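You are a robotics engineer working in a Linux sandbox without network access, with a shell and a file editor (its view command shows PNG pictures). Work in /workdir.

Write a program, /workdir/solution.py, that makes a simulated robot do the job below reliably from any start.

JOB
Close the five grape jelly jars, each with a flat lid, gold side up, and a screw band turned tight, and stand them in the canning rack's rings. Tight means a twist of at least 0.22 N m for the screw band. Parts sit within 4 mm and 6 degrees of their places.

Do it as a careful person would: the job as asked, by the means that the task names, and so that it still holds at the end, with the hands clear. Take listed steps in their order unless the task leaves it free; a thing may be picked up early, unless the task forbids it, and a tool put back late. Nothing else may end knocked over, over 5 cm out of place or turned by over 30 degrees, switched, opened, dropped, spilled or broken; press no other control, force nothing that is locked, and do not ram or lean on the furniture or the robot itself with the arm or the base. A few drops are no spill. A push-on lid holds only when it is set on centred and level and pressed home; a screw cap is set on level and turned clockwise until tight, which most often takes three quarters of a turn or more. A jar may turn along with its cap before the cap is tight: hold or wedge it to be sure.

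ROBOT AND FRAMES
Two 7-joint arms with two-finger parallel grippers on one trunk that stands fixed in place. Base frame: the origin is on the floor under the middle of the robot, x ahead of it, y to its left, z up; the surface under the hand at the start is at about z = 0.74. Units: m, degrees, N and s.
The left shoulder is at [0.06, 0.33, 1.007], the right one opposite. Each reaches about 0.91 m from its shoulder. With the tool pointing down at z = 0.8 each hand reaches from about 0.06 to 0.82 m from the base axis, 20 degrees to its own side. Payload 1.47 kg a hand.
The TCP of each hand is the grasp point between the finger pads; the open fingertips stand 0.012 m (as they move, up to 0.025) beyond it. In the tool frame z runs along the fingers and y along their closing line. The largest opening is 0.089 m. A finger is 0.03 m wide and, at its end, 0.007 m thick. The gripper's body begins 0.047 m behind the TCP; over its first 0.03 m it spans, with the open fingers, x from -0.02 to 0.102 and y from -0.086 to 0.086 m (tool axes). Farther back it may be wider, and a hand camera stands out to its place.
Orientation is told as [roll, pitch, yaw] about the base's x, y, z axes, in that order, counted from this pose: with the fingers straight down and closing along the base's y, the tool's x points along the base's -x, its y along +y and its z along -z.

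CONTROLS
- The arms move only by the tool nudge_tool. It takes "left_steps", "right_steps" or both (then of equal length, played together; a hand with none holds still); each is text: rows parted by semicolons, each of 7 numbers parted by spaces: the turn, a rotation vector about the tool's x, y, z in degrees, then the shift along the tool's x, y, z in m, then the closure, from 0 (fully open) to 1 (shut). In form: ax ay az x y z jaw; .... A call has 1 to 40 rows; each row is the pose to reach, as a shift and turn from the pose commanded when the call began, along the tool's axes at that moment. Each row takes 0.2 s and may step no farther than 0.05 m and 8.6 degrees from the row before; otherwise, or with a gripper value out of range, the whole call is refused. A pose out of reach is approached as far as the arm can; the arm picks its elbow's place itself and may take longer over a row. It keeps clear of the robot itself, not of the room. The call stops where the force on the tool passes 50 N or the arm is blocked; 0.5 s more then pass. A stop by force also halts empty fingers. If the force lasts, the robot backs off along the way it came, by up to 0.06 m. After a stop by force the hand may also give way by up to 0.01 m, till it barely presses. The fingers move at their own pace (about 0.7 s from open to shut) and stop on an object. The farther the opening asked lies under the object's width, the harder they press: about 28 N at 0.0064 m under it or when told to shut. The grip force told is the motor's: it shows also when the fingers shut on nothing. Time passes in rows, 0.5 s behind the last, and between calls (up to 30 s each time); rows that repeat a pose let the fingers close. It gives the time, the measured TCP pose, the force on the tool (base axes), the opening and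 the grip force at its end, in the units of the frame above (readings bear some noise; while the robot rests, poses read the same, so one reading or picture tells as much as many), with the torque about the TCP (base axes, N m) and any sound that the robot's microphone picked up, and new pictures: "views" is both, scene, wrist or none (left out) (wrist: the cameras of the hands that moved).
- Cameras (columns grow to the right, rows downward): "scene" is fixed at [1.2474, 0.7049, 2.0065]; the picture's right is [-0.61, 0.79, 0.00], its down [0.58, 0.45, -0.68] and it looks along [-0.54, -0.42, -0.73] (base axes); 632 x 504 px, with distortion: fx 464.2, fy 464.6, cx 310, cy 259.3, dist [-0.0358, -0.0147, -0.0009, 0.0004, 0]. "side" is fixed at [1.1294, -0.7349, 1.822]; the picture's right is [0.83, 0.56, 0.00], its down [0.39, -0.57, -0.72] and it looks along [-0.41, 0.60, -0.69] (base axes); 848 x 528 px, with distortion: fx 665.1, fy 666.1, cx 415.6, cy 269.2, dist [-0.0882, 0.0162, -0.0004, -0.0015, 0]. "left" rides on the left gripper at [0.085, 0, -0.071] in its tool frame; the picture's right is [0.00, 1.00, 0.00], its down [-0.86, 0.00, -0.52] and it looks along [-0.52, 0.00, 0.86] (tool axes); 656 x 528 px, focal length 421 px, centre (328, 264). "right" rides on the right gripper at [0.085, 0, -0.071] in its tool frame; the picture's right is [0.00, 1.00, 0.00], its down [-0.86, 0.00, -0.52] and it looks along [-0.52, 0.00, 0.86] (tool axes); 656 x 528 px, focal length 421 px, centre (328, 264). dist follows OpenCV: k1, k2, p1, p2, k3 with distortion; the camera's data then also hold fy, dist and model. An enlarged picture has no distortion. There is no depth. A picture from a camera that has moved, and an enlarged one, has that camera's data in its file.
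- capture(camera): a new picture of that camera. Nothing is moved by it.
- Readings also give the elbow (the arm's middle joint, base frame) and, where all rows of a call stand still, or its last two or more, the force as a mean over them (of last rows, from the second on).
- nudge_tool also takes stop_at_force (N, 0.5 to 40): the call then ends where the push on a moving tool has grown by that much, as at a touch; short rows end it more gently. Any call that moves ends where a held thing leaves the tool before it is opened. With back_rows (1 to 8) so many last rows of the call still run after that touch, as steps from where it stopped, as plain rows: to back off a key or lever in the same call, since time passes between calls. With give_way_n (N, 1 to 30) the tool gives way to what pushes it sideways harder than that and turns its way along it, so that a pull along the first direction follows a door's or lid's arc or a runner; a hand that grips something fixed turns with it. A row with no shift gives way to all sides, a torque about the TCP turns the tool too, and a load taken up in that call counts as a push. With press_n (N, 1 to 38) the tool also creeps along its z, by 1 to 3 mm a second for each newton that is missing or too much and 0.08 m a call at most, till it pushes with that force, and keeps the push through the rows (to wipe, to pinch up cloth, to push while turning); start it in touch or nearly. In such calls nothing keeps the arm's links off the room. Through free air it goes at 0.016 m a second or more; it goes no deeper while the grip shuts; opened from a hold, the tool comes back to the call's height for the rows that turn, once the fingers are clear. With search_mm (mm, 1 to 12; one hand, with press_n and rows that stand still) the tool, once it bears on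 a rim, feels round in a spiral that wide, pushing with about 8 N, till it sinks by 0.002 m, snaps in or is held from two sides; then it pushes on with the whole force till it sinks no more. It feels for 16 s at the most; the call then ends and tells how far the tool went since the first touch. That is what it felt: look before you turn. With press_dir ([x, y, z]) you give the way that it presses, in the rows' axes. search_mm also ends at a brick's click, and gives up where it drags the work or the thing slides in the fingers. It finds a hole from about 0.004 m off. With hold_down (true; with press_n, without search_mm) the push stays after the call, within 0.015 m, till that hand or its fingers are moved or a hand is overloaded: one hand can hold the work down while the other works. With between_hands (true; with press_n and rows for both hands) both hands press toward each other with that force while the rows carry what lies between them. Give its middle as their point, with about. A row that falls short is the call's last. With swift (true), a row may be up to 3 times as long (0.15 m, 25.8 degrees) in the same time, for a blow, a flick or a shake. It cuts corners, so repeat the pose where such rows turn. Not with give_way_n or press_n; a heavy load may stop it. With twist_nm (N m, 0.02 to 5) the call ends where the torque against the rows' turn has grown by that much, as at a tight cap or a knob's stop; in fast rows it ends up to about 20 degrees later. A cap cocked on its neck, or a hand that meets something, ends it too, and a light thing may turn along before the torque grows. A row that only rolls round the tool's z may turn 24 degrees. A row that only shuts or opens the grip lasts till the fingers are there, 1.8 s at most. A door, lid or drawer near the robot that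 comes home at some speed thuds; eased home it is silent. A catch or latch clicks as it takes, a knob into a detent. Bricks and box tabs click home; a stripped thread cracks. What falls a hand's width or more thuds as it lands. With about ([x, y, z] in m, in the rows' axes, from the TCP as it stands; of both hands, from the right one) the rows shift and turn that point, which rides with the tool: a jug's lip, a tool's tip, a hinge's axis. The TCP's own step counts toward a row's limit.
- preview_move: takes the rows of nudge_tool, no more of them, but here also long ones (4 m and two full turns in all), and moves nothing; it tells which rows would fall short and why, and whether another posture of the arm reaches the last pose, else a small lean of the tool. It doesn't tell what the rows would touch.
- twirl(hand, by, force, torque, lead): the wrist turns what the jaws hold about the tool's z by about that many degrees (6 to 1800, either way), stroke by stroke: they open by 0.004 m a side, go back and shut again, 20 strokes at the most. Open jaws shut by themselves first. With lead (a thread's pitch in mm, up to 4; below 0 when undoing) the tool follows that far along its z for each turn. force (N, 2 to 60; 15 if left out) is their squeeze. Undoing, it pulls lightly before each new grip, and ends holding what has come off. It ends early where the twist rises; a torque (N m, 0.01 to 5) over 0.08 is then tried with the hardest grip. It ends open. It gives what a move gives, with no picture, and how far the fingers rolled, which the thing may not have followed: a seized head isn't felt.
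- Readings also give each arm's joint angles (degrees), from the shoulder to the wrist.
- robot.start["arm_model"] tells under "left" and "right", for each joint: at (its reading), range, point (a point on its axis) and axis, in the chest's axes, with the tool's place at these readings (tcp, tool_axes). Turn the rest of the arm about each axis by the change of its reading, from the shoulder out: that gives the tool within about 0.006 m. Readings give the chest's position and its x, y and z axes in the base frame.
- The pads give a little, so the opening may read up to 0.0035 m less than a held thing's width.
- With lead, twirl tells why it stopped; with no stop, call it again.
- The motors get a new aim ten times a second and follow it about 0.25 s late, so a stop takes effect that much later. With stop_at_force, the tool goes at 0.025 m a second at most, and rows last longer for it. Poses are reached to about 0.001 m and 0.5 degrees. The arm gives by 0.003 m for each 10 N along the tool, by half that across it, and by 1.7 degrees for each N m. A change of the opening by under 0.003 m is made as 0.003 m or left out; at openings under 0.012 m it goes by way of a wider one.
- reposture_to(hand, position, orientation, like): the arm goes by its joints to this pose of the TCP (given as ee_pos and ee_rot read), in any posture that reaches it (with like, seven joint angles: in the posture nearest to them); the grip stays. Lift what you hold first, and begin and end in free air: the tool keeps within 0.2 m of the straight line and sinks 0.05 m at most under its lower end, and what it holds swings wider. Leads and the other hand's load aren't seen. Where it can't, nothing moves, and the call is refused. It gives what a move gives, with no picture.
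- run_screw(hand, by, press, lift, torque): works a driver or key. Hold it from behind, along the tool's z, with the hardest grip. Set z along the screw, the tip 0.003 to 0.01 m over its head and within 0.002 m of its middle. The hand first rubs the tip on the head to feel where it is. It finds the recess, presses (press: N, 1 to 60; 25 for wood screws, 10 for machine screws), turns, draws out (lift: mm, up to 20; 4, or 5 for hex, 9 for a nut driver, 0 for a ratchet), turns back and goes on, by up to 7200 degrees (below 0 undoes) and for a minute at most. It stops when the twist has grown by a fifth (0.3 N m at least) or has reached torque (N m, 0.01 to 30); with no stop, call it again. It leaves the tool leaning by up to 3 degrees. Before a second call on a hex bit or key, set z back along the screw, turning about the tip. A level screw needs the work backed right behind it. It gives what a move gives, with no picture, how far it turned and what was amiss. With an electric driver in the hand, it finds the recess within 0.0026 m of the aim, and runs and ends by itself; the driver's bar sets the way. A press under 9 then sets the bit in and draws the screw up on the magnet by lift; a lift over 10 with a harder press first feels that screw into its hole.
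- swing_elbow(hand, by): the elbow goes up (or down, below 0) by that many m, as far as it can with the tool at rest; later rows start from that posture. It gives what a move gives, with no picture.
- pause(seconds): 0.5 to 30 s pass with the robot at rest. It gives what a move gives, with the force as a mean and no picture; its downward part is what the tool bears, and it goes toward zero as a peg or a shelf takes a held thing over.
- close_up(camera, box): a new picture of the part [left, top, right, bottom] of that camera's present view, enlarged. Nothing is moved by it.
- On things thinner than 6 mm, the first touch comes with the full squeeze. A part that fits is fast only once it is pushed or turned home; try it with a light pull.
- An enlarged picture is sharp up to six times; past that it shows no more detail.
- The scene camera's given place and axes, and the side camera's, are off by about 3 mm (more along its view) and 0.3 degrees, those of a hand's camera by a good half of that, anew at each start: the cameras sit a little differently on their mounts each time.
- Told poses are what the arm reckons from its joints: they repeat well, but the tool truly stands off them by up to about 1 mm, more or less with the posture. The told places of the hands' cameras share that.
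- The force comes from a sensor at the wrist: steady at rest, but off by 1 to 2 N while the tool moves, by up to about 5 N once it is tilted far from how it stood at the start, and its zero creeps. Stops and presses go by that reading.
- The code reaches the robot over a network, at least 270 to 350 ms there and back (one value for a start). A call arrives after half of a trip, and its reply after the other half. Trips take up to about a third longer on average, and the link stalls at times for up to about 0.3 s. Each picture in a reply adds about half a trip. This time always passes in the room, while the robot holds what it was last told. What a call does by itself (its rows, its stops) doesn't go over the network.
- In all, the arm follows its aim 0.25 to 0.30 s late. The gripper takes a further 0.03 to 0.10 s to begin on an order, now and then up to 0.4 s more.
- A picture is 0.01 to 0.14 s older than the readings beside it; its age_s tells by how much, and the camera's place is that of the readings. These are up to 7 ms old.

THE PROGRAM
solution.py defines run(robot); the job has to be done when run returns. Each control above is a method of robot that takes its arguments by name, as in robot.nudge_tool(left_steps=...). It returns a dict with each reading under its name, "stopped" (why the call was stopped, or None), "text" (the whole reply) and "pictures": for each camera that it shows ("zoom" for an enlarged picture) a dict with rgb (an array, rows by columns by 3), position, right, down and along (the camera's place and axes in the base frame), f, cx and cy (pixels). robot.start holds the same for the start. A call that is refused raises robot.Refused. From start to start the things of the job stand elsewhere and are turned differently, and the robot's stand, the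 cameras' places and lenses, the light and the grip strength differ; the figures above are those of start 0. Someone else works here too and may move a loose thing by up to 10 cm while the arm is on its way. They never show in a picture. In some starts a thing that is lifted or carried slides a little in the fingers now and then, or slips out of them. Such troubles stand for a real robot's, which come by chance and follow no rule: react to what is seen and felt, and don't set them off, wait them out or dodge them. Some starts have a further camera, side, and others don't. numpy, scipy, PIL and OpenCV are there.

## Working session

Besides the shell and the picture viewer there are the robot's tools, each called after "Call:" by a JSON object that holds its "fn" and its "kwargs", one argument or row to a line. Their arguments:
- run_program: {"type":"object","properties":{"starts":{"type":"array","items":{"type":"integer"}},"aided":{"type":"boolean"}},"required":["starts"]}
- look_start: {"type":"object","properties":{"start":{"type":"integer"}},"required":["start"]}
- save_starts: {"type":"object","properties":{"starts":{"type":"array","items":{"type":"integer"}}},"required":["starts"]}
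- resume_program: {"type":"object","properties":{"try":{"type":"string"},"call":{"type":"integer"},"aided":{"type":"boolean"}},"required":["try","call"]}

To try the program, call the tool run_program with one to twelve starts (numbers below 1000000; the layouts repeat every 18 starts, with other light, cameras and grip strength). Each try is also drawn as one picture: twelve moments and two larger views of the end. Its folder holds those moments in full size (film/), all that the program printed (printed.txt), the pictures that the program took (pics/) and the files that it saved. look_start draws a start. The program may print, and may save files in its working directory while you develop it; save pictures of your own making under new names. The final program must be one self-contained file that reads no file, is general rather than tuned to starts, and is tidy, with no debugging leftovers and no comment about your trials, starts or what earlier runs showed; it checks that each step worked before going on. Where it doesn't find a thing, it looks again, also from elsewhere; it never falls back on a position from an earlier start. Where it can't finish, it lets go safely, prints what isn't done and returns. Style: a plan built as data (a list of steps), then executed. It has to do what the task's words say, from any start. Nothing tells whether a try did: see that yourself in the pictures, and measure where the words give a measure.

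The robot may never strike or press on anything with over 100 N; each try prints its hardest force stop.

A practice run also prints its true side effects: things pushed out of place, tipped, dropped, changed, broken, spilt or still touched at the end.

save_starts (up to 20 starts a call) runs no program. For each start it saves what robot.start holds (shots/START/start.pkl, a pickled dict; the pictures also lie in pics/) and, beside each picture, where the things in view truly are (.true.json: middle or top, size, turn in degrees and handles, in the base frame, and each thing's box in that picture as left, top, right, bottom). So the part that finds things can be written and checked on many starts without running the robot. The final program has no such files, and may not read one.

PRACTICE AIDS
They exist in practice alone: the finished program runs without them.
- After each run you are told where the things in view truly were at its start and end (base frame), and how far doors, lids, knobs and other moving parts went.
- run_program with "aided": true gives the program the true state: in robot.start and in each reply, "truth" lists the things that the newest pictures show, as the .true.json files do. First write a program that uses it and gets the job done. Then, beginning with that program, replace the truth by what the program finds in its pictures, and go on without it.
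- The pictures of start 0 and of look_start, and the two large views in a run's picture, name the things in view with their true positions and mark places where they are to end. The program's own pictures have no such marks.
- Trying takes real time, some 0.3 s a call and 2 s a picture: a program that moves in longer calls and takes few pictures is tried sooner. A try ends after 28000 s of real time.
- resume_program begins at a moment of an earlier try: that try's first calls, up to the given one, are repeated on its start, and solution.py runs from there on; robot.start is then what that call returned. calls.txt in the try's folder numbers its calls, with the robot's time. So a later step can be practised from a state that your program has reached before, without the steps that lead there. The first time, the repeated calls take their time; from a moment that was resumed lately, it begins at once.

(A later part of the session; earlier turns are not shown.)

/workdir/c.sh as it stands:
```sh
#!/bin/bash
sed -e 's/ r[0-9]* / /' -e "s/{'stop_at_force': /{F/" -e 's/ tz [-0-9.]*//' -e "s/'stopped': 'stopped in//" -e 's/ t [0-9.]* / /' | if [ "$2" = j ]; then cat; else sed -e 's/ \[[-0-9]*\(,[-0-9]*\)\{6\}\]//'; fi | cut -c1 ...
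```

```bash
cd /workdir && n=$(grep -n "TROUBLE" runs/027_start2/log.txt | sed -n 2p | cut -d: -f1); sed -n "$((n-24)),$((n+75))p" runs/027_start2/log.txt | grep -v -E "repos|rack |nudge . 1  t .* 0.[012] \[" | ./c.sh 190
```

```text
319 nudge l 13  [0.4604,0.1195,0.8963] [0.2,-0.2,152.3] [-0.6,0.4,0.0] w 0.0889 0.0 
   fit 320 lid [0.4605 0.1207 0.8379] tilt 0.9 score 0.78 moved [-0.3  1.3 -0.1] ERR [-0.5 -0.3 -0.1] 0
321 nudge l 3  [0.461,0.1201,0.8699] [-0.3,-0.1,152.3] [-0.8,0.6,0.0] w 0.0779 0.1 
322 nudge l 14 {F6} [0.4604,0.1213,0.8084] [0.2,-0.1,152.3] [-0.4,0.5,-0.1] w 0.0779 0.0 
323 nudge l 1  [0.4603,0.1212,0.8082] [0.2,-0.1,152.3] [0.2,0.2,-0.1] w 0.0612 27.4 
324 nudge l 12  [0.4602,0.121,0.8226] [0.2,-0.1,152.3] [-0.3,0.6,-4.1] w 0.0612 27.1 
325 nudge l 7 {F3.2} [0.465,0.1897,0.8387] [0.0,0.1,161.0] [-0.6,0.5,-3.9] w 0.0612 27.8 
326 nudge l 5 {F5} [0.4655,0.189,0.8197] [0.5,0.0,160.9] [-0.5,0.5,-3.9] w 0.0612 27.8 
327 nudge l 40 {F3.0} [0.4659,0.1891,0.8162] [0.5,0.0,160.9] [-0.4,0.3,-3.1] w 0.0612 28.1 { row 5 (left hand): the force on the tool changed by as much as was asked; the commanded pose now 
328 nudge l 1  [0.4661,0.1889,0.8165] [0.4,0.0,160.9] [-0.4,-0.1,0.1] w 0.0752 0.3 
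329 nudge l 5  [0.4652,0.1891,0.8974] [0.4,0.1,160.9] [-0.2,0.4,-0.5] w 0.0749 0.2 
330 nudge l 6  [0.4656,0.1885,0.969] [0.4,0.0,160.9] [-0.4,0.5,-0.5] w 0.0749 0.0 
   TRUTH after fault [(' lid', [0.469, 0.057, 0.742], 180), (' jar', [0.466, 0.177, 0.793], 14)]
== set a band on jar 2 call 332 real 1747 in calls 1667
333 nudge 13  [0.5394,-0.1996,0.8246] [-0.1,-0.3,-124.6] [-0.3,-0.2,-0.3] w 0.0889 0.1 r6 
   fit 334 band [ 0.5383 -0.2003  0.7639] tilt 0.2 score 0.79 moved [-1.7 -0.3 -1.6] ERR [ 0.4 -1.3 -1.6] 0
335 nudge 3  [0.5382,-0.2011,0.7963] [0.2,0.2,-124.7] [-0.4,-0.2,-0.2] w 0.0794 0.0 r4 
336 nudge 7 {F6} [0.5381,-0.1997,0.7707] [0.1,0.1,-125.2] [-0.4,-0.3,-0.3] w 0.0794 0.2 r3 
337 nudge 1  [0.5382,-0.1997,0.771] [0.1,0.1,-125.2] [-0.4,-0.3,-0.3] w 0.0654 27.6 r5 
338 nudge 12  [0.5379,-0.1996,0.7857] [0.1,0.1,-125.2] [0.0,0.0,-0.5] w 0.0654 27.0 r10 
339 nudge 22  [0.4635,0.0705,0.9137] [-0.1,0.2,-86.9] [-0.4,-0.4,-0.4] w 0.065 26.9 r16 
   fit 340 band [0.4643 0.0706 0.9068] tilt 0.1 score 0.83 moved [0.8 0.5 0.2] ERR [ 0.3 -1.4 -1.7] 0
   lvl 341 lid [0.4686 0.1101 0.8383] tilt 0.4 score 0.17 moved [ 7.8 -9.4  0.3] ERR [-0.4 53.  94.3] 180
!!!! TROUBLE 341 the jar is not to be seen as it was left
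== RECOVER call 341 stage 3
344 nudge 12  [0.464,0.071,0.9285] [-0.1,0.2,-86.9] [-0.4,-0.3,-0.6] w 0.065 27.0 r8 
345 nudge 24  [0.5402,-0.1993,0.8158] [0.0,0.1,-124.5] [-0.4,-0.1,-0.6] w 0.065 28.0 r17 
346 nudge 5 {F5} [0.5392,-0.1993,0.7976] [-0.1,0.1,-125.0] [-0.4,0.1,-0.3] w 0.065 27.1 r5 
347 nudge 40 {F3.0} [0.5398,-0.1998,0.7708] [0.4,0.1,-125.0] [-0.6,-0.1,0.0] w 0.065 26.9 r15 { row 21 (right hand): the force on the tool changed by as much as was asked; the commanded pose
349 nudge 5  [0.5394,-0.1999,0.8512] [0.4,0.2,-125.0] [-0.4,-0.2,-0.3] w 0.079 0.1 r3 
351 nudge 8  [0.5397,-0.1997,0.9699] [0.4,0.1,-125.0] [-0.2,-0.2,-0.4] w 0.0889 0.1 r4 
358 nudge l 11  [0.4606,0.1182,0.911] [0.1,10.3,152.3] [-0.2,0.6,0.0] w 0.0889 0.0 
   fit 359 band [0.4597 0.108  0.8339] tilt 6.6 score 0.12 moved [ -1.1 -11.4 -12.6] ERR [-225.9  118.8  -10.6] 0
   fit 359 lid [0.4586 0.11   0.8383] tilt 0.6 score 0.1 moved [-2.2 -9.4  2.3] ERR [-10.4  53.   94.3] 180
   fit 359 jar [0.4503 0.1179 0.8376] tilt 1.1 score 0.09 moved [-10.5  -1.5   1.6] ERR [-15.  -58.6  -3.4] 14
360 nudge l 5  [0.4607,0.1184,0.9706] [0.1,10.3,152.4] [-0.3,0.7,0.0] w 0.0889 0.0 
363 nudge l 11  [0.4611,0.1193,0.9101] [-0.3,10.3,151.7] [-0.2,0.8,0.0] w 0.0889 0.1 
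   fit 364 band [0.4595 0.1102 0.8303] tilt 13.9 score 0.13 moved [ -1.3  -9.2 -16.2] ERR [-227.6  120.3  -14. ] 0
   fit 364 lid [0.4585 0.1102 0.8375] tilt 1.4 score 0.1 moved [-2.3 -9.2  1.5] ERR [-10.5  53.2  93.5] 180
   fit 364 jar [0.4501 0.1163 0.8417] tilt 8.7 score 0.09 moved [-10.7  -3.1   5.7] ERR [ -9.3 -57.6   1.3] 14
365 nudge l 13  [0.6757,-0.1347,0.9107] [0.1,29.7,143.1] [-0.5,0.6,0.1] w 0.0889 0.0 
   fit 366 band [ 0.6759 -0.1425  0.8603] tilt 7.9 score 0.12 moved [ 0.9 -7.5 13.8] ERR [  -9.2 -131.3   15.9] 0
   fit 366 lid [ 0.672  -0.1468  0.8385] tilt 1.0 score 0.08 moved [ -3.  -11.8   2.5] ERR [-28.9  51.2  78.5] 0
   fit 366 jar [ 0.684  -0.1447  0.8482] tilt 0.2 score 0.05 moved [ 9.  -9.7 12.2] ERR [  -1.  -134.8    7.2] 0
367 nudge l 5  [0.6754,-0.1342,0.9696] [0.1,29.7,143.1] [-0.2,0.4,0.3] w 0.0889 0.1 
370 nudge l 11  [0.4614,0.1195,0.911] [0.2,10.1,152.2] [-0.6,0.7,0.2] w 0.0889 0.0 
   fit 371 band [0.4657 0.1084 0.8335] tilt 9.0 score 0.12 moved [  4.9 -11.  -13. ] ERR [-220.   119.6  -10.9] 0
   fit 371 lid [0.4592 0.1096 0.8388] tilt 0.3 score 0.1 moved [-1.6 -9.8  2.8] ERR [-9.8 52.7 94.8] 180
   fit 371 jar [0.4493 0.1194 0.8347] tilt 0.2 score 0.09 moved [-11.5  -0.   -1.3] ERR [-16.7 -57.8  -6.3] 14
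372 nudge l 5  [0.4608,0.1187,0.9699] [0.1,10.1,152.1] [-0.4,0.5,-0.1] w 0.0889 0.1 
375 nudge l 11  [0.46,0.1191,0.9113] [0.1,9.9,152.4] [-0.4,0.7,0.0] w 0.0889 0.1 
   fit 376 band [0.4635 0.1102 0.8307] tilt 1.5 score 0.13 moved [  2.7  -9.2 -15.8] ERR [-221.3  120.   -13.8] 0
   fit 376 lid [0.4589 0.1095 0.8389] tilt 0.2 score 0.1 moved [-1.9 -9.9  2.9] ERR [-10.1  52.5  94.9] 180
   fit 376 jar [0.4489 0.1173 0.8386] tilt 8.1 score 0.1 moved [-11.9  -2.1   2.6] ERR [-12.  -55.3  -2. ] 14
377 nudge l 5  [0.4601,0.1197,0.9708] [0.1,9.9,152.4] [-0.4,0.7,0.0] w 0.0889 0.0 
   recovered stage 0 None
== bring jar 2 to the work place call 378 real 1988 in calls 1886
   survey 382 ('jar', [(497, 416), (674, 425), (560, 321), (467, 170)])
383 nudge l 12  [0.468,0.1701,0.9041] [-0.2,0.2,158.5] [-0.4,0.8,0.1] w 0.0889 0.1 
   fit 384 jar [0.4658 0.1654 0.8389] tilt 14.1 score 0.73 moved [-1.2 -4.6 -5.1] ERR [ 0.   0.1 -0.6] 14
385 nudge l 6  [0.4595,0.1557,0.8903] [-12.8,-4.9,158.6] [-0.4,0.7,0.1] w 0.0779 0.0 
386 nudge l 18 {F6} [0.4661,0.1732,0.8102] [-13.3,-4.7,158.6] [-0.5,0.5,0.1] w 0.0779 0.1 
387 nudge l 1  [0.4658,0.1728,0.8105] [-13.4,-4.8,158.5] [1.0,-0.7,0.1] w 0.0616 27.8 
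388 nudge l 12  [0.4659,0.1732,0.8251] [-13.3,-4.9,158.6] [-0.6,0.6,-3.8] w 0.0616 27.4 
389 nudge l 7 {F3.2} [0.4595,0.1199,0.8363] [-0.5,0.3,152.1] [-0.7,0.6,-3.7] w 0.0616 28.2 
390 nudge l 5 {F5} [0.4601,0.1208,0.8185] [0.0,-0.1,152.1] [-0.5,0.7,-3.6] w 0.0616 28.0 
391 nudge l 40 {F3.0} [0.4604,0.1207,0.8057] [0.0,-0.1,152.1] [-0.4,0.4,-2.6] w 0.0616 28.1 { row 11 (left hand): the force on the tool changed by as much as was asked; the commanded pose no
393 nudge l 5  [0.46,0.1204,0.8864] [0.0,0.0,152.1] [-0.5,0.6,-0.2] w 0.0752 0.3 
   fit 394 jar [0.4599 0.1205 0.835 ] tilt 0.2 score 0.76 moved [-0.1  0.5 -1. ] ERR [-0.1 -0.6 -1. ] 0
396 nudge l 7  [0.4599,0.1201,0.9699] [0.0,-0.1,152.1] [-0.5,0.5,0.2] w 0.0889 0.0 
== lay a lid on jar 2 call 399 real 2079 in calls 1976
   survey 409 ('lid', [(623, -333), (701, -198), (703, -287)]) ('band', [(541, -289), (461, -245), (542, -200), (462, -336), (473, 52)])
410 nudge 20  [0.7009,-0.1969,0.8196] [-0.2,-0.1,-128.3] [-0.4,-0.3,-0.2] w 0.0889 0.1 r9 
   fit 411 lid [ 0.7012 -0.1988  0.759 ] tilt 0.3 score 0.8 moved [ 0.2 -0.8 -1. ] ERR [ 0.2 -0.8 -1. ] 0
```

```bash
cd /workdir && n=$(grep -n "did not reach its aim" runs/027_start3/log.txt | head -1 | cut -d: -f1); sed -n "$((n-16)),$((n+10))p" runs/027_start3/log.txt | ./c.sh 330 j
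```

```text
428 nudge l 8  [0.493,0.1762,0.8996] [0.0,39.8,-169.6] [0.7,0.2,0.3] w 0.0888 0.0 [-13,-10,34,148,-69,15,96] 
   fit 429 band [0.4932 0.1772 0.8392] tilt 0.1 score 0.87 moved [0.3 0.8 0. ] ERR [-0.8  1.2 -0.3] 0
430 nudge l 12  [0.494,0.1773,0.8756] [-0.2,40.0,130.4] [0.7,0.2,0.1] w 0.0801 0.0 [97,-34,-96,151,-53,1,-4] 
431 nudge l 12 {F6} [0.4927,0.1766,0.822] [0.5,40.1,130.8] [1.1,0.0,0.3] w 0.0801 0.0 [121,-28,-123,151,-49,-14,-8] 
432 nudge l 1  [0.4927,0.1769,0.8221] [0.3,40.1,130.8] [1.1,0.8,0.4] w 0.0648 20.6 [121,-28,-123,151,-49,-14,-8] 
433 nudge l 12  [0.4931,0.1768,0.8368] [0.2,40.1,130.7] [0.9,0.2,-4.0] w 0.0648 20.2 [114,-28,-115,151,-52,-10,-6] 
434 nudge l 28 {F3.2} [0.7833,0.1213,0.8682] [0.2,40.1,-136.4] [0.6,0.1,-3.9] w 0.0645 20.7 [175,-85,-88,59,-127,98,93] 
   rack 435 [0.7379 0.1783 0.7383] 94.4 score 0.87 moved [ 0.8  0.4 -0.7] ERR [-1.1  1.3 -1.7] 0.4
   fit 436 band [0.7829 0.1219 0.8853] tilt 1.3 score 0.63 moved [-0.5  0.5  0. ] ERR [-1.   1.  -0.2] 0
437 nudge l 3  [0.7838,0.1218,0.8658] [0.3,39.6,-135.9] [0.6,0.2,-4.2] w 0.0645 20.6 [176,-86,-88,58,-127,98,94] {' the arm can': 'row 2 (row 2: joint 1 at its end (1 is at the shoulder); short by 0.005 m and 1.0 degrees)'}
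438 nudge l 2  [0.784,0.1222,0.8643] [0.3,39.6,-135.9] [0.5,0.0,-4.1] w 0.0645 20.9 [176,-86,-88,58,-127,98,94] {' the arm can': 'row 1 (row 1: joint 1 at its end (1 is at the shoulder); short by 0.003 m and 0.0 degrees)'}
439 nudge l 2  [0.7845,0.1219,0.8632] [0.4,39.1,-135.9] [0.4,0.0,-4.0] w 0.0645 20.5 [176,-86,-88,57,-127,97,93] {' the arm can': 'row 2 (row 2: joint 1 at its end (1 is at the shoulder); short by 0.004 m and 1.0 degrees)'}
440 nudge l 2  [0.7853,0.1225,0.8606] [0.4,39.1,-135.9] [0.5,0.0,-3.7] w 0.0645 20.5 [176,-86,-88,57,-127,97,93] 
441 nudge l 30 {F3.0} [0.7854,0.1219,0.8275] [0.4,38.6,-136.3] [0.3,-0.3,-2.6] w 0.0645 20.9 [175,-90,-87,58,-130,96,94] { row 26 (left hand): the force on the tool changed by as much as was asked; the commanded pose now l', ' (left hand)': "the force on the tool changed by as much as was asked; the commanded pose now lies on th
442 nudge l 1  [0.7856,0.1221,0.8277] [0.5,38.6,-136.2] [0.5,-0.1,0.0] w 0.0789 0.0 [175,-90,-87,58,-130,96,94] 
443 nudge l 4  [0.7854,0.1235,0.8585] [0.6,38.7,-135.8] [0.4,-0.7,0.0] w 0.0789 0.2 [175,-85,-90,57,-124,96,94] {' the arm can': 'row 2 (row 2: joint 1 at its end (1 is at the shoulder); short by 0.01 m and 0.0 degrees)'}
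!!!! TROUBLE 443 the left hand did not reach its aim
== RECOVER call 443 stage 5
444 nudge l 1  [0.7854,0.1235,0.858] [0.6,38.7,-135.8] [0.3,-0.1,0.0] w 0.0888 0.1 [175,-85,-90,57,-125,96,94] 
445 nudge l 8  [0.7852,0.124,0.8764] [0.6,38.7,-135.8] [0.6,0.1,-0.3] w 0.0888 0.1 [176,-84,-89,57,-124,97,93] {' the arm can': 'row 2 (row 2: joint 1 at its end (1 is at the shoulder); short by 0.019 m and 0.0 degrees)'}
!!!! TROUBLE 445 the left hand does not come up
== RECOVER call 445 stage 5
446 nudge l 1  [0.7851,0.1241,0.8762] [0.6,38.7,-135.8] [0.6,-0.1,-0.3] w 0.0888 0.0 [176,-84,-89,57,-124,97,93] 
447 nudge l 7  [0.7843,0.1258,0.8907] [0.7,38.7,-135.7] [1.0,-0.2,-0.1] w 0.0888 0.0 [176,-82,-89,57,-123,98,92] {' the arm can': 'row 1 (row 1: joint 1 at its end (1 is at the shoulder); short by 0.005 m and 0.0 degrees)'}
!!!! TROUBLE 447 the left hand does not come up
== RECOVER call 447 stage 5
448 nudge l 1  [0.7844,0.1254,0.8907] [0.8,38.8,-135.7] [0.6,-0.1,0.0] w 0.0888 0.0 [175,-82,-89,57,-123,98,92] 
```

```bash
cd /workdir && ls && wc -l src/*.py && cat build.sh && cat src/a_head.py
```

```text
__pycache__
build.sh
c.sh
dev.py
ds.py
e1.py
e2.py
e3.py
e4.py
e5.py
e6.py
ed.py
exp_head.py
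f1.py
f2.py
faults.py
final.py
geo.py
geo2.py
keep_v1.py
keep_v2.py
keep_v3.py
lg.sh
mont.py
mounts.pkl
pc.py
pics
rp.py
runs
seat.py
shots
side.py
solution.py
src
src_v2
src_v3
st.py
start0
summ.py
t1.py
t10.py
t11.py
t2.py
t20.py
t21.py
t3.py
t30.py
t4.py
t40.py
t41.py
t5.py
t50.py
t6.py
t7.py
t8.py
t9.py
tk.py
tr.sh
v
vt.py
x1.py
x2.py
x3.py
x4.py
   24 src/a_head.py
  244 src/b_vision.py
  208 src/c_find.py
  437 src/d_hand.py
  649 src/e_job.py
 1562 total
#!/bin/bash
cd /workdir; cat src/*.py > final.py; cp final.py solution.py
[ "$1" = dev ] && cat dev.py >> solution.py
python3 -m py_compile solution.py && wc -l final.py
"""Close five jelly jars with flat lids and screw bands, and stand them in the canning rack.

The left hand brings one jar at a time to a free place near the table's front edge. The right
hand lays a lid and a band on it and then holds it from the side while the left hand screws the
band tight. The left hand then stands the jar in a ring of the rack. All things are found and
measured with the two hand cameras.
"""
from collections import Counter, namedtuple
from contextlib import suppress
from dataclasses import dataclass

import cv2
import numpy as np
from scipy import ndimage
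from scipy.optimize import least_squares
from scipy.signal import fftconvolve
from scipy.spatial.transform import Rotation

UP = np.array([0.0, 0.0, 1.0])
TABLE_Z = 0.74
MAT_Z = 0.748
LID_REST_Z = 0.76
RACK_FOUND = 0.5
RACK_SURE = 0.7
```

```bash
cd /workdir && cat src/d_hand.py
```

```text
# ------------------------------------------------------------------------------------- hands

OPEN = 0.089
TIP = 0.02
PAD_HALF_WIDTH = 0.016
TOOL_AT_ZERO = np.diag([-1.0, 1.0, -1.0])
CAMERA_PLACE = np.array([0.085, 0.0, -0.071])
CAMERA_AXES = np.array([[0.0, 1.0, 0.0], [-0.856, 0.0, -0.517], [-0.517, 0.0, 0.856]])
PAST_THE_LOAD = np.array([0.048, 0.0, 0.075])
TRAVEL_Z = 0.885
JAR_WEIGHT = 4.2
TOP_POSTURE = (0, -16, 0, 128, 0, 68, 0)
SIDE_POSTURE = (26, 40, 35, 135, -150, 80, 150)

Pose = namedtuple('Pose', 'position axes')
Load = namedtuple('Load', 'shape top axis')


class Trouble(Exception):
    """A step did not work out."""


def shifted(pose, offset):
    return Pose(pose.position + offset, pose.axes)


def spin_and_lean(start, end):
    """The turn between poses: a spin about the upright that never faces the robot, and a lean."""
    first, last = (heading_of(np.cross(UP, pose.axes[:, 1])) for pose in (start, end))
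    spin = np.radians(last - first) * UP
    unspun = Rotation.from_rotvec(-spin).as_matrix() @ end.axes
    return spin, Rotation.from_matrix(start.axes.T @ unspun).as_rotvec()


def blend(start, end, share):
    spin, lean = Rotation.from_rotvec(share * np.array(spin_and_lean(start, end))).as_matrix()
    return Pose(start.position + share * (end.position - start.position), spin @ start.axes @ lean)


def turn_between(start, end):
    return np.degrees(np.linalg.norm(spin_and_lean(start, end), axis=1).sum())


def gripper_points(opening):
    """Points on the outside of the gripper, in the tool's frame."""
    half = opening / 2
    finger = [(x, half + thickness, z) for x in (-PAD_HALF_WIDTH, 0, PAD_HALF_WIDTH)
              for thickness, z in ((0, TIP), (0.0075, TIP), (0.014, TIP - 0.008), (0.014, -0.02))]
    knuckle = [(0, half + 0.013, -0.028), (0, half + 0.03, -0.045), (0, 0.086, -0.06)]
    body = [(0.02, 0.05, -0.047), (-0.02, 0.05, -0.047), (0.073, 0.013, -0.066),
            (0.106, 0.013, -0.066), (-0.056, 0.03, -0.082), (-0.056, 0.03, -0.12),
            (-0.05, 0.05, -0.16), (-0.09, 0.03, -0.2), (-0.12, 0.03, -0.25)]
    one_side = np.array(finger + knuckle + body)
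    return np.r_[one_side, one_side * [1, -1, 1]]


class Hand:
    """One arm with its gripper, its camera and what it holds."""

    def __init__(self, robot, name):
        self.robot = robot
        self.name = name
        self.side = 1 if name == 'left' else -1
        self.shoulder = np.array(robot.start['chest position']) + [0.06, 0.33 * self.side, 0]
        self.lens = {key: robot.start['pictures'][name][key] for key in ('f', 'cx', 'cy')}
        self.picture_size = np.array(robot.start['pictures'][name]['rgb'].shape[1::-1])
        self.reply = robot.start
        self.opening = OPEN
        self.mount = np.zeros(6)
        self.load = None
        self.clamped = 0.0
        self.weight = 0.0
        self.sideways = False

    def reading(self, key):
        return np.array(self.reply[f'{self.name}_{key}'])

    @property
    def pose(self):
        turn = Rotation.from_euler('xyz', self.reading('ee_rot'), degrees=True)
        return Pose(self.reading('ee_pos'), turn.as_matrix() @ TOOL_AT_ZERO)

    def bearing(self, point):
        return heading_of(point - self.shoulder)

    def stretch(self, pose):
        """How far the wrist is from the shoulder with the tool at this pose."""
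        flange = pose.position - 0.247 * pose.axes[:, 2] - self.shoulder
        along = flange @ pose.axes[:, 2]
        return np.hypot(along, np.linalg.norm(flange - along * pose.axes[:, 2]) - 0.076)

    def reaches(self, pose):
        return 0.26 < self.stretch(pose) < 0.635

    def outline(self, opening=None):
        """Points on the gripper and on what it holds, in the tool's frame."""
        if self.load is None:
            return gripper_points(opening or self.opening)
        shape, top, axis = self.load
        rim = shape.radius * toward(np.arange(0, 360, 30.0)) @ swing(UP, axis).T
        return np.r_[gripper_points(2 * shape.radius), top + rim - shape.height * axis]

    def balls(self):
        """Balls that cover the fingers and what they hold, in the base frame."""
        half = float(self.reading('width')) / 2 + 0.008
        balls = [(0, side * half, z, 0.019) for side in (-1, 1) for z in (0.01, -0.005, -0.02)]
        if self.load:
            shape, top, axis = self.load
            balls += [(*(top - depth * axis), shape.radius + 0.003)
                      for depth in np.arange(0, shape.height, 0.016)]
        balls = np.array(balls)
        return np.c_[self.pose.position + balls[:, :3] @ self.pose.axes.T, balls[:, 3]]

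    def play(self, rows, **options):
        """Plays rows of (turn, shift) along the tool's axes; tells why they stopped, if so."""
        jaw = np.clip(1 - self.opening / OPEN, 0, 1)
        text = ';'.join(' '.join(f'{value:.5f}' for value in (*turn, *shift, jaw))
                        for turn, shift in rows)
        self.reply = self.robot.nudge_tool(**{f'{self.name}_steps': text}, **options)
        return self.reply['stopped']

    def follow(self, poses, step, **options):
        """Goes through the poses by steps of at most this length; tells why it stopped, if so."""
        track = [self.pose]
        for pose in poses:
            start = track[-1]
            count = int(max(np.linalg.norm(pose.position - start.position) / step,
                            turn_between(start, pose) / 7.5)) + 1
            track += [blend(start, pose, (k + 1) / count) for k in range(count)]
        track = track[1:-1] + [blend(track[-2], track[-1], 0.7), track[-1]]
        for first in range(0, len(track), 40):
            position, axes = self.pose
            rows = [(Rotation.from_matrix(axes.T @ pose.axes).as_rotvec(degrees=True),
                     axes.T @ (pose.position - position)) for pose in track[first:first + 40]]
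            stopped = self.play(rows, **options)
            if stopped:
                return stopped
        return None

    def move(self, *poses, step=0.04, **options):
        """A move through free air, which has to arrive."""
        stopped = self.follow(poses, step, **options)
        self.check_load()
        if stopped:
            raise Trouble(f'the {self.name} hand was stopped: {stopped}')
        if np.linalg.norm(self.pose.position - poses[-1].position) > 0.008:
            raise Trouble(f'the {self.name} hand did not reach its aim')

    def settle(self, pose):
        """A short, slow move that ends over the pose as exactly as the arm can."""
        for _ in range(4):
            self.move(pose, step=0.008)
            if apart(self.pose.position, pose.position) < 0.0004:
                break

    def feel_toward(self, pose, force, step=0.005):
        """A slow move that ends at a touch; tells whether there was one."""
        stopped = self.follow([pose], step, stop_at_force=force)
        self.check_load()
        return bool(stopped)

    def lower(self, pose, past, force=3.0):
        """Lowers the load to a little past a pose; how far over it it came to rest, if it did."""
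        if not self.feel_toward(shifted(pose, -past * UP), force, step=0.0015):
            return None
        return self.pose.position[2] - pose.position[2]

    def travel(self, goal):
        """Goes to a pose over the tops of the jars."""
        start, outline = self.pose, self.outline()
        if apart(start.position, goal.position) < 0.015 and turn_between(start, goal) < 12:
            self.move(goal, step=0.02)
            return
        shares = np.linspace(0, 1, int(turn_between(start, goal) / 25) + 2)
        self.move(*(raised(blend(start, goal, share), outline, TRAVEL_Z) for share in shares), goal)

    def carry(self, goal, posts):
        """Carries the load low; a jar stops at a touch, or where its weight leaves the hand."""
        guard = {} if self.load.shape in (LID, BAND) else {'stop_at_force': 3.2}
        self.move(*plan_carry(self, goal, posts), step=0.025, **guard)

    def fly(self, goal):
        """Takes the empty hand up and on to a high pose, with the arm in its usual posture."""
        if self.pose.position[2] < 0.96:
            high = nearer = Pose(at_height(self.pose.position, 0.97), self.pose.axes)
            while self.stretch(nearer) > 0.64 and apart(nearer.position, high.position) < 0.15:
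                nearer = shifted(nearer, -0.01 * toward(self.bearing(high.position)))
            self.follow([high, nearer], step=0.02)
            if self.pose.position[2] < 0.93:
                raise Trouble(f'the {self.name} hand does not come up')
        self.reposture(goal, TOP_POSTURE)

    def park(self):
        self.fly(Pose(np.array([0.42, 0.43 * self.side, 1.02]), tool_axes(0.0, 10)))

    def rise(self, height):
        self.move(shifted(self.pose, height * UP), step=0.02)

    def grip(self, opening):
        """Sets the fingers and gives the opening that they reached."""
        self.opening = opening
        self.play([(np.zeros(3), np.zeros(3))])
        return float(self.reading('width'))

    def clamps(self, least, most):
        """Whether the fingers press on something with a width between these."""
        return least < self.reading('width') < most and self.reading('grip_force') > 2.5

    def close_on(self, shape, spare=0.0025):
        """Grips a part, a thin lid with no more than a moderate force; tells the width."""
        for opening in (0.056, 0.0525, 0.049) if shape is LID else (0.0,):
            self.clamped = self.grip(opening)
            if self.reading('grip_force') > 10:
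                break
        if not self.clamps(2 * shape.radius - 0.0045, 2 * shape.radius + spare):
            raise Trouble(f'the {self.name} fingers did not close on their part')
        return self.clamped

    def check_load(self):
        """Notices a grip that has given way, and keeps hold of a load that is still there."""
        if self.load and not self.clamps(self.clamped - 0.002, self.clamped + 0.002):
            self.clamped = self.grip(self.opening)
            if not self.clamps(0.054, 0.07):
                self.load = None
            raise Trouble(f'something slipped in the {self.name} hand')

    def take(self, shape, part, pose):
        """Brings the fingers down round a part, grips it, lifts it a little and weighs it."""
        self.opening = 2 * shape.radius + 0.014
        highest = part.top[2] + shape.radius * apart(part.axis, UP)
        between_fingers = UP - pose.axes[2, 1] * pose.axes[:, 1]
        self.travel(raised(pose, self.outline(), highest + 0.012, between_fingers))
        if self.feel_toward(pose, force=6):
            if self.pose.position[2] - pose.position[2] > 0.004:
                raise Trouble('the fingers came down on something')
            self.rise(0.002)
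        unladen = self.reading('wrist_force')[2]
        self.close_on(shape)
        self.hold(shape, part)
        self.load = self.load._replace(top=self.load.top * [1, 0, 1])
        self.ease_up()
        self.weight = unladen - self.reading('wrist_force')[2]
        if shape not in (LID, BAND) and self.weight < JAR_WEIGHT / 2:
            raise Trouble('the jar did not come along')

    def ease_up(self):
        """Lifts the load a little, so slowly that it comes free without a jerk."""
        self.move(shifted(self.pose, 0.015 * UP), step=0.0015)

    def let_go(self):
        width = float(self.reading('width'))
        self.load = None
        self.grip(min(width + 0.014, OPEN))

    def roll(self, angle, row, lead, **options):
        """Turns clockwise about the tool's axis, following a thread of this lead."""
        angles = np.linspace(0, angle, int(abs(angle) / row) + 2)[1:]
        return self.play([(a * UP, a / 360 * lead * UP) for a in angles], **options)

    def reposture(self, pose, posture):
        """Goes by the joints to a pose in free air, or to one near it, in about this posture."""
        turn = Rotation.from_matrix(pose.axes @ TOOL_AT_ZERO).as_euler('xyz', degrees=True)
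        for offset in ([0, 0, 0], [0.01, 0, 0.01], [0, 0.02 * self.side, 0.02], [0.03, 0, 0.03]):
            position = pose.position + offset
            try:
                self.reply = self.robot.reposture_to(hand=self.name, position=position.tolist(),
                                                     orientation=turn.tolist(), like=list(posture))
            except self.robot.Refused:
                continue
            self.sideways = posture is SIDE_POSTURE
            if np.linalg.norm(self.pose.position - position) < 0.01:
                return
            break
        raise Trouble(f'the {self.name} arm did not reach its posture')

    def look(self):
        return View(self.robot.capture(camera=self.name)['pictures'][self.name], self.mount)

    def look_down(self, x, y, z):
        """A view straight down, from the hand at this place."""
        if self.opening < OPEN:
            self.grip(OPEN)
        self.fly(Pose(np.array([x, y, z]), tool_axes(0.0, 31)))
        return self.look()

    def look_from(self, eye, point):
        """An enlarged view of a point with the camera at the eye's place, if that is in reach."""
        for turn in (0, -45, 45, -90, 90):
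            axes = swing(-UP, point - eye) @ tool_axes(self.bearing(point) + turn, 25)
            pose = Pose(eye - axes @ CAMERA_PLACE, axes)
            if self.reaches(pose):
                self.travel(pose)
                return self.zoom(point, 0.14)
        return None

    def zoom(self, point, size):
        """An enlarged view of a field of this size round a point."""
        position, axes = self.pose
        local = CAMERA_AXES @ (axes.T @ (point - position) - CAMERA_PLACE)
        scale = self.lens['f'] / max(local[2], 0.03)
        half = np.minimum(scale * size / 2 * self.picture_size / self.picture_size[1],
                          self.picture_size / 2)
        middle = np.array([self.lens['cx'], self.lens['cy']]) + scale * local[:2]
        middle = np.clip(middle, half, self.picture_size - half)
        box = [int(value) for value in (*(middle - half), *(middle + half))]
        return View(self.robot.close_up(camera=self.name, box=box)['pictures']['zoom'], self.mount)

    def measure(self, shape, guess, lean=17.0):
        """The exact place of a part from a close look, or None where it isn't near the guess."""
        fit = fit_part(self.zoom(guess.top, 0.1), shape, guess, lean)
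        return fit if fit.score >= shape.least_score else None

    def measure_load(self):
        """Sees how the held part lies in the fingers now."""
        before = self.held()
        fit = self.measure(self.load.shape, before)
        if fit is not None:
            turned = angle_between(fit.axis, before.axis) > 1.0
            self.hold(self.load.shape, fit if turned else fit._replace(axis=before.axis))

    def held(self):
        """Where the top of the held part is, and its axis, in the base frame."""
        position, axes = self.pose
        return Fit(position + axes @ self.load.top, axes @ self.load.axis)

    def hold(self, shape, part):
        position, axes = self.pose
        self.load = Load(shape, axes.T @ (part.top - position), axes.T @ part.axis)

    def placing(self, top, heading, axis=UP):
        """The pose with this heading that has the held part's top there, and its axis so."""
        axes = tool_axes(heading)
        axes = swing(axes @ self.load.axis, axis) @ axes
        return Pose(top - axes @ self.load.top, axes)


def solve_mount(sightings):
    """A camera's mounting error from (view, fit) pairs of one part, and the misfit left."""
    def misfits(unknown):
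        turn = Rotation.from_rotvec(unknown[3:6]).as_matrix()
        rows = [unknown[:3] + view.told_axes @ (fit.top - view.origin) @ turn
                - view.told_axes @ (unknown[6:] - view.origin) for view, fit in sightings]
        return np.array(rows)

    def weighted(unknown):
        return np.r_[(misfits(unknown) / [3e-4, 3e-4, 6e-4]).ravel(), unknown[:6] / 0.003]

    start = np.r_[np.zeros(6), sightings[0][1].top]
    unknown = least_squares(weighted, start, x_scale=1e-3).x
    return unknown[:6], np.abs(misfits(unknown)).max()


# ---------------------------------------------------------------------------------- planning

GRASP_TILTS = (0, 10, 20, 30, 40, 50)

Grasp = namedtuple('Grasp', 'pose heading tilt')


def clearance(points, posts):
    """The least gap between points and upright posts, given as rows of x, y, top and radius."""
    sideways = apart(points[:, None], posts) - posts[:, 3]
    return np.maximum(sideways, points[:, None, 2] - posts[:, 2]).min(initial=1.0)


def raised(pose, outline, z, along=UP):
    """The pose, lifted if need be so that no point of the outline is lower than z."""
    lowest = pose.position[2] + (outline @ pose.axes[2]).min()
    return shifted(pose, max(z - lowest, 0) * along / along[2])


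def grip_offset(shape, tilt):
    """Where the middle of a part's top lies in the tool's frame when it is gripped at a tilt."""
    sin, cos = np.sin(np.radians(tilt)), np.cos(np.radians(tilt))
    axis = np.array([sin, 0, -cos])
    if shape in (JAR, LIDDED_JAR):
        return min(0.03, (0.038 - 0.03 * sin) / cos) * axis
    if shape is FALLEN_JAR:
        return 0.041 * axis + [0, 0, 0.012]
    if shape is CLOSED_JAR:
        return min(0.008 + 0.016 * sin, (0.038 - 0.033 * sin) / cos) * axis
    across = -0.009 * min(tilt / 30, 1)
    tips_below_middle = (0.0048 + 0.003 * sin) if shape is LID else 0.004
    along = TIP - (tips_below_middle - (across + PAD_HALF_WIDTH) * sin) / cos
    return np.array([across, 0, along]) + shape.height / 2 * axis


def plan_grasp(hand, shape, part, posts, tilts=GRASP_TILTS, spurned=()):
    """The way to have the fingers round a part that is in reach and best clears the posts."""
    outline = gripper_points(2 * shape.radius + 0.014)
    upright = swing(UP, part.axis)
    options = []
    for tilt in tilts:
        for turn in range(-90, 91, 10):
            heading = hand.bearing(part.top) + turn
            axes = upright @ tool_axes(heading, tilt)
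            pose = Pose(part.top - axes @ grip_offset(shape, tilt), axes)
            above = raised(shifted(pose, 0.06 * UP), outline, TRAVEL_Z)
            if axes[2, 2] < -0.5 and hand.reaches(pose) and hand.reaches(above):
                gap = clearance(pose.position + outline @ axes.T, posts)
                again = sum(abs(heading - other) < 25 for other in spurned)
                uneven = abs(axes[2, 1]) * (5 if shape is LID else 1)
                awkward = 0.02 * abs(tilt) + 0.004 * abs(turn)
                cost = awkward + uneven + again - 100 * min(gap, 0.016)
                options.append((cost, Grasp(pose, heading, tilt)))
    if not options:
        raise Trouble(f'a part is out of the {hand.name} hand\'s reach')
    return min(options, key=lambda option: option[0])[1]


def plan_carry(hand, goal, posts):
    """Poses that take the load to the goal just over what is in the way, round it if lower."""
    start, outline = hand.pose, hand.outline()
    count = int(max(apart(goal.position, start.position) / 0.02, turn_between(start, goal) / 6)) + 2
    shares = np.linspace(0, 1, count)
    line = [blend(start, goal, share) for share in shares]
    across = np.cross(UP, goal.position - start.position)
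    front = min(start.position[0], goal.position[0]) - 0.005
    routes = []
    for bow in np.arange(-0.6, 0.61, 0.1):
        poses = [Pose(at_height(pose.position + bow * np.sin(np.pi * share) * across, 0), pose.axes)
                 for pose, share in zip(line, shares)]
        heights = []
        for pose in poses:
            points = pose.position + outline @ pose.axes.T
            over = apart(points[:, None], posts) < posts[:, 3] + 0.01
            ground = np.where(over, posts[:, 2], MAT_Z).max(axis=1, initial=MAT_Z)
            heights.append((ground - points[:, 2]).max() + 0.014)
        heights[0] = max(heights[0], start.position[2])
        heights[-1] = max(heights[-1], goal.position[2])
        heights = ndimage.maximum_filter1d(heights, 5)
        poses = [shifted(pose, height * UP) for pose, height in zip(poses, heights)]
        faults = sum(pose.position[0] < front or hand.stretch(pose) > 0.642 for pose in poses)
        routes.append((faults + heights.mean() + 0.02 * abs(bow), poses))
    return min(routes, key=lambda route: route[0])[1] + [goal]
```

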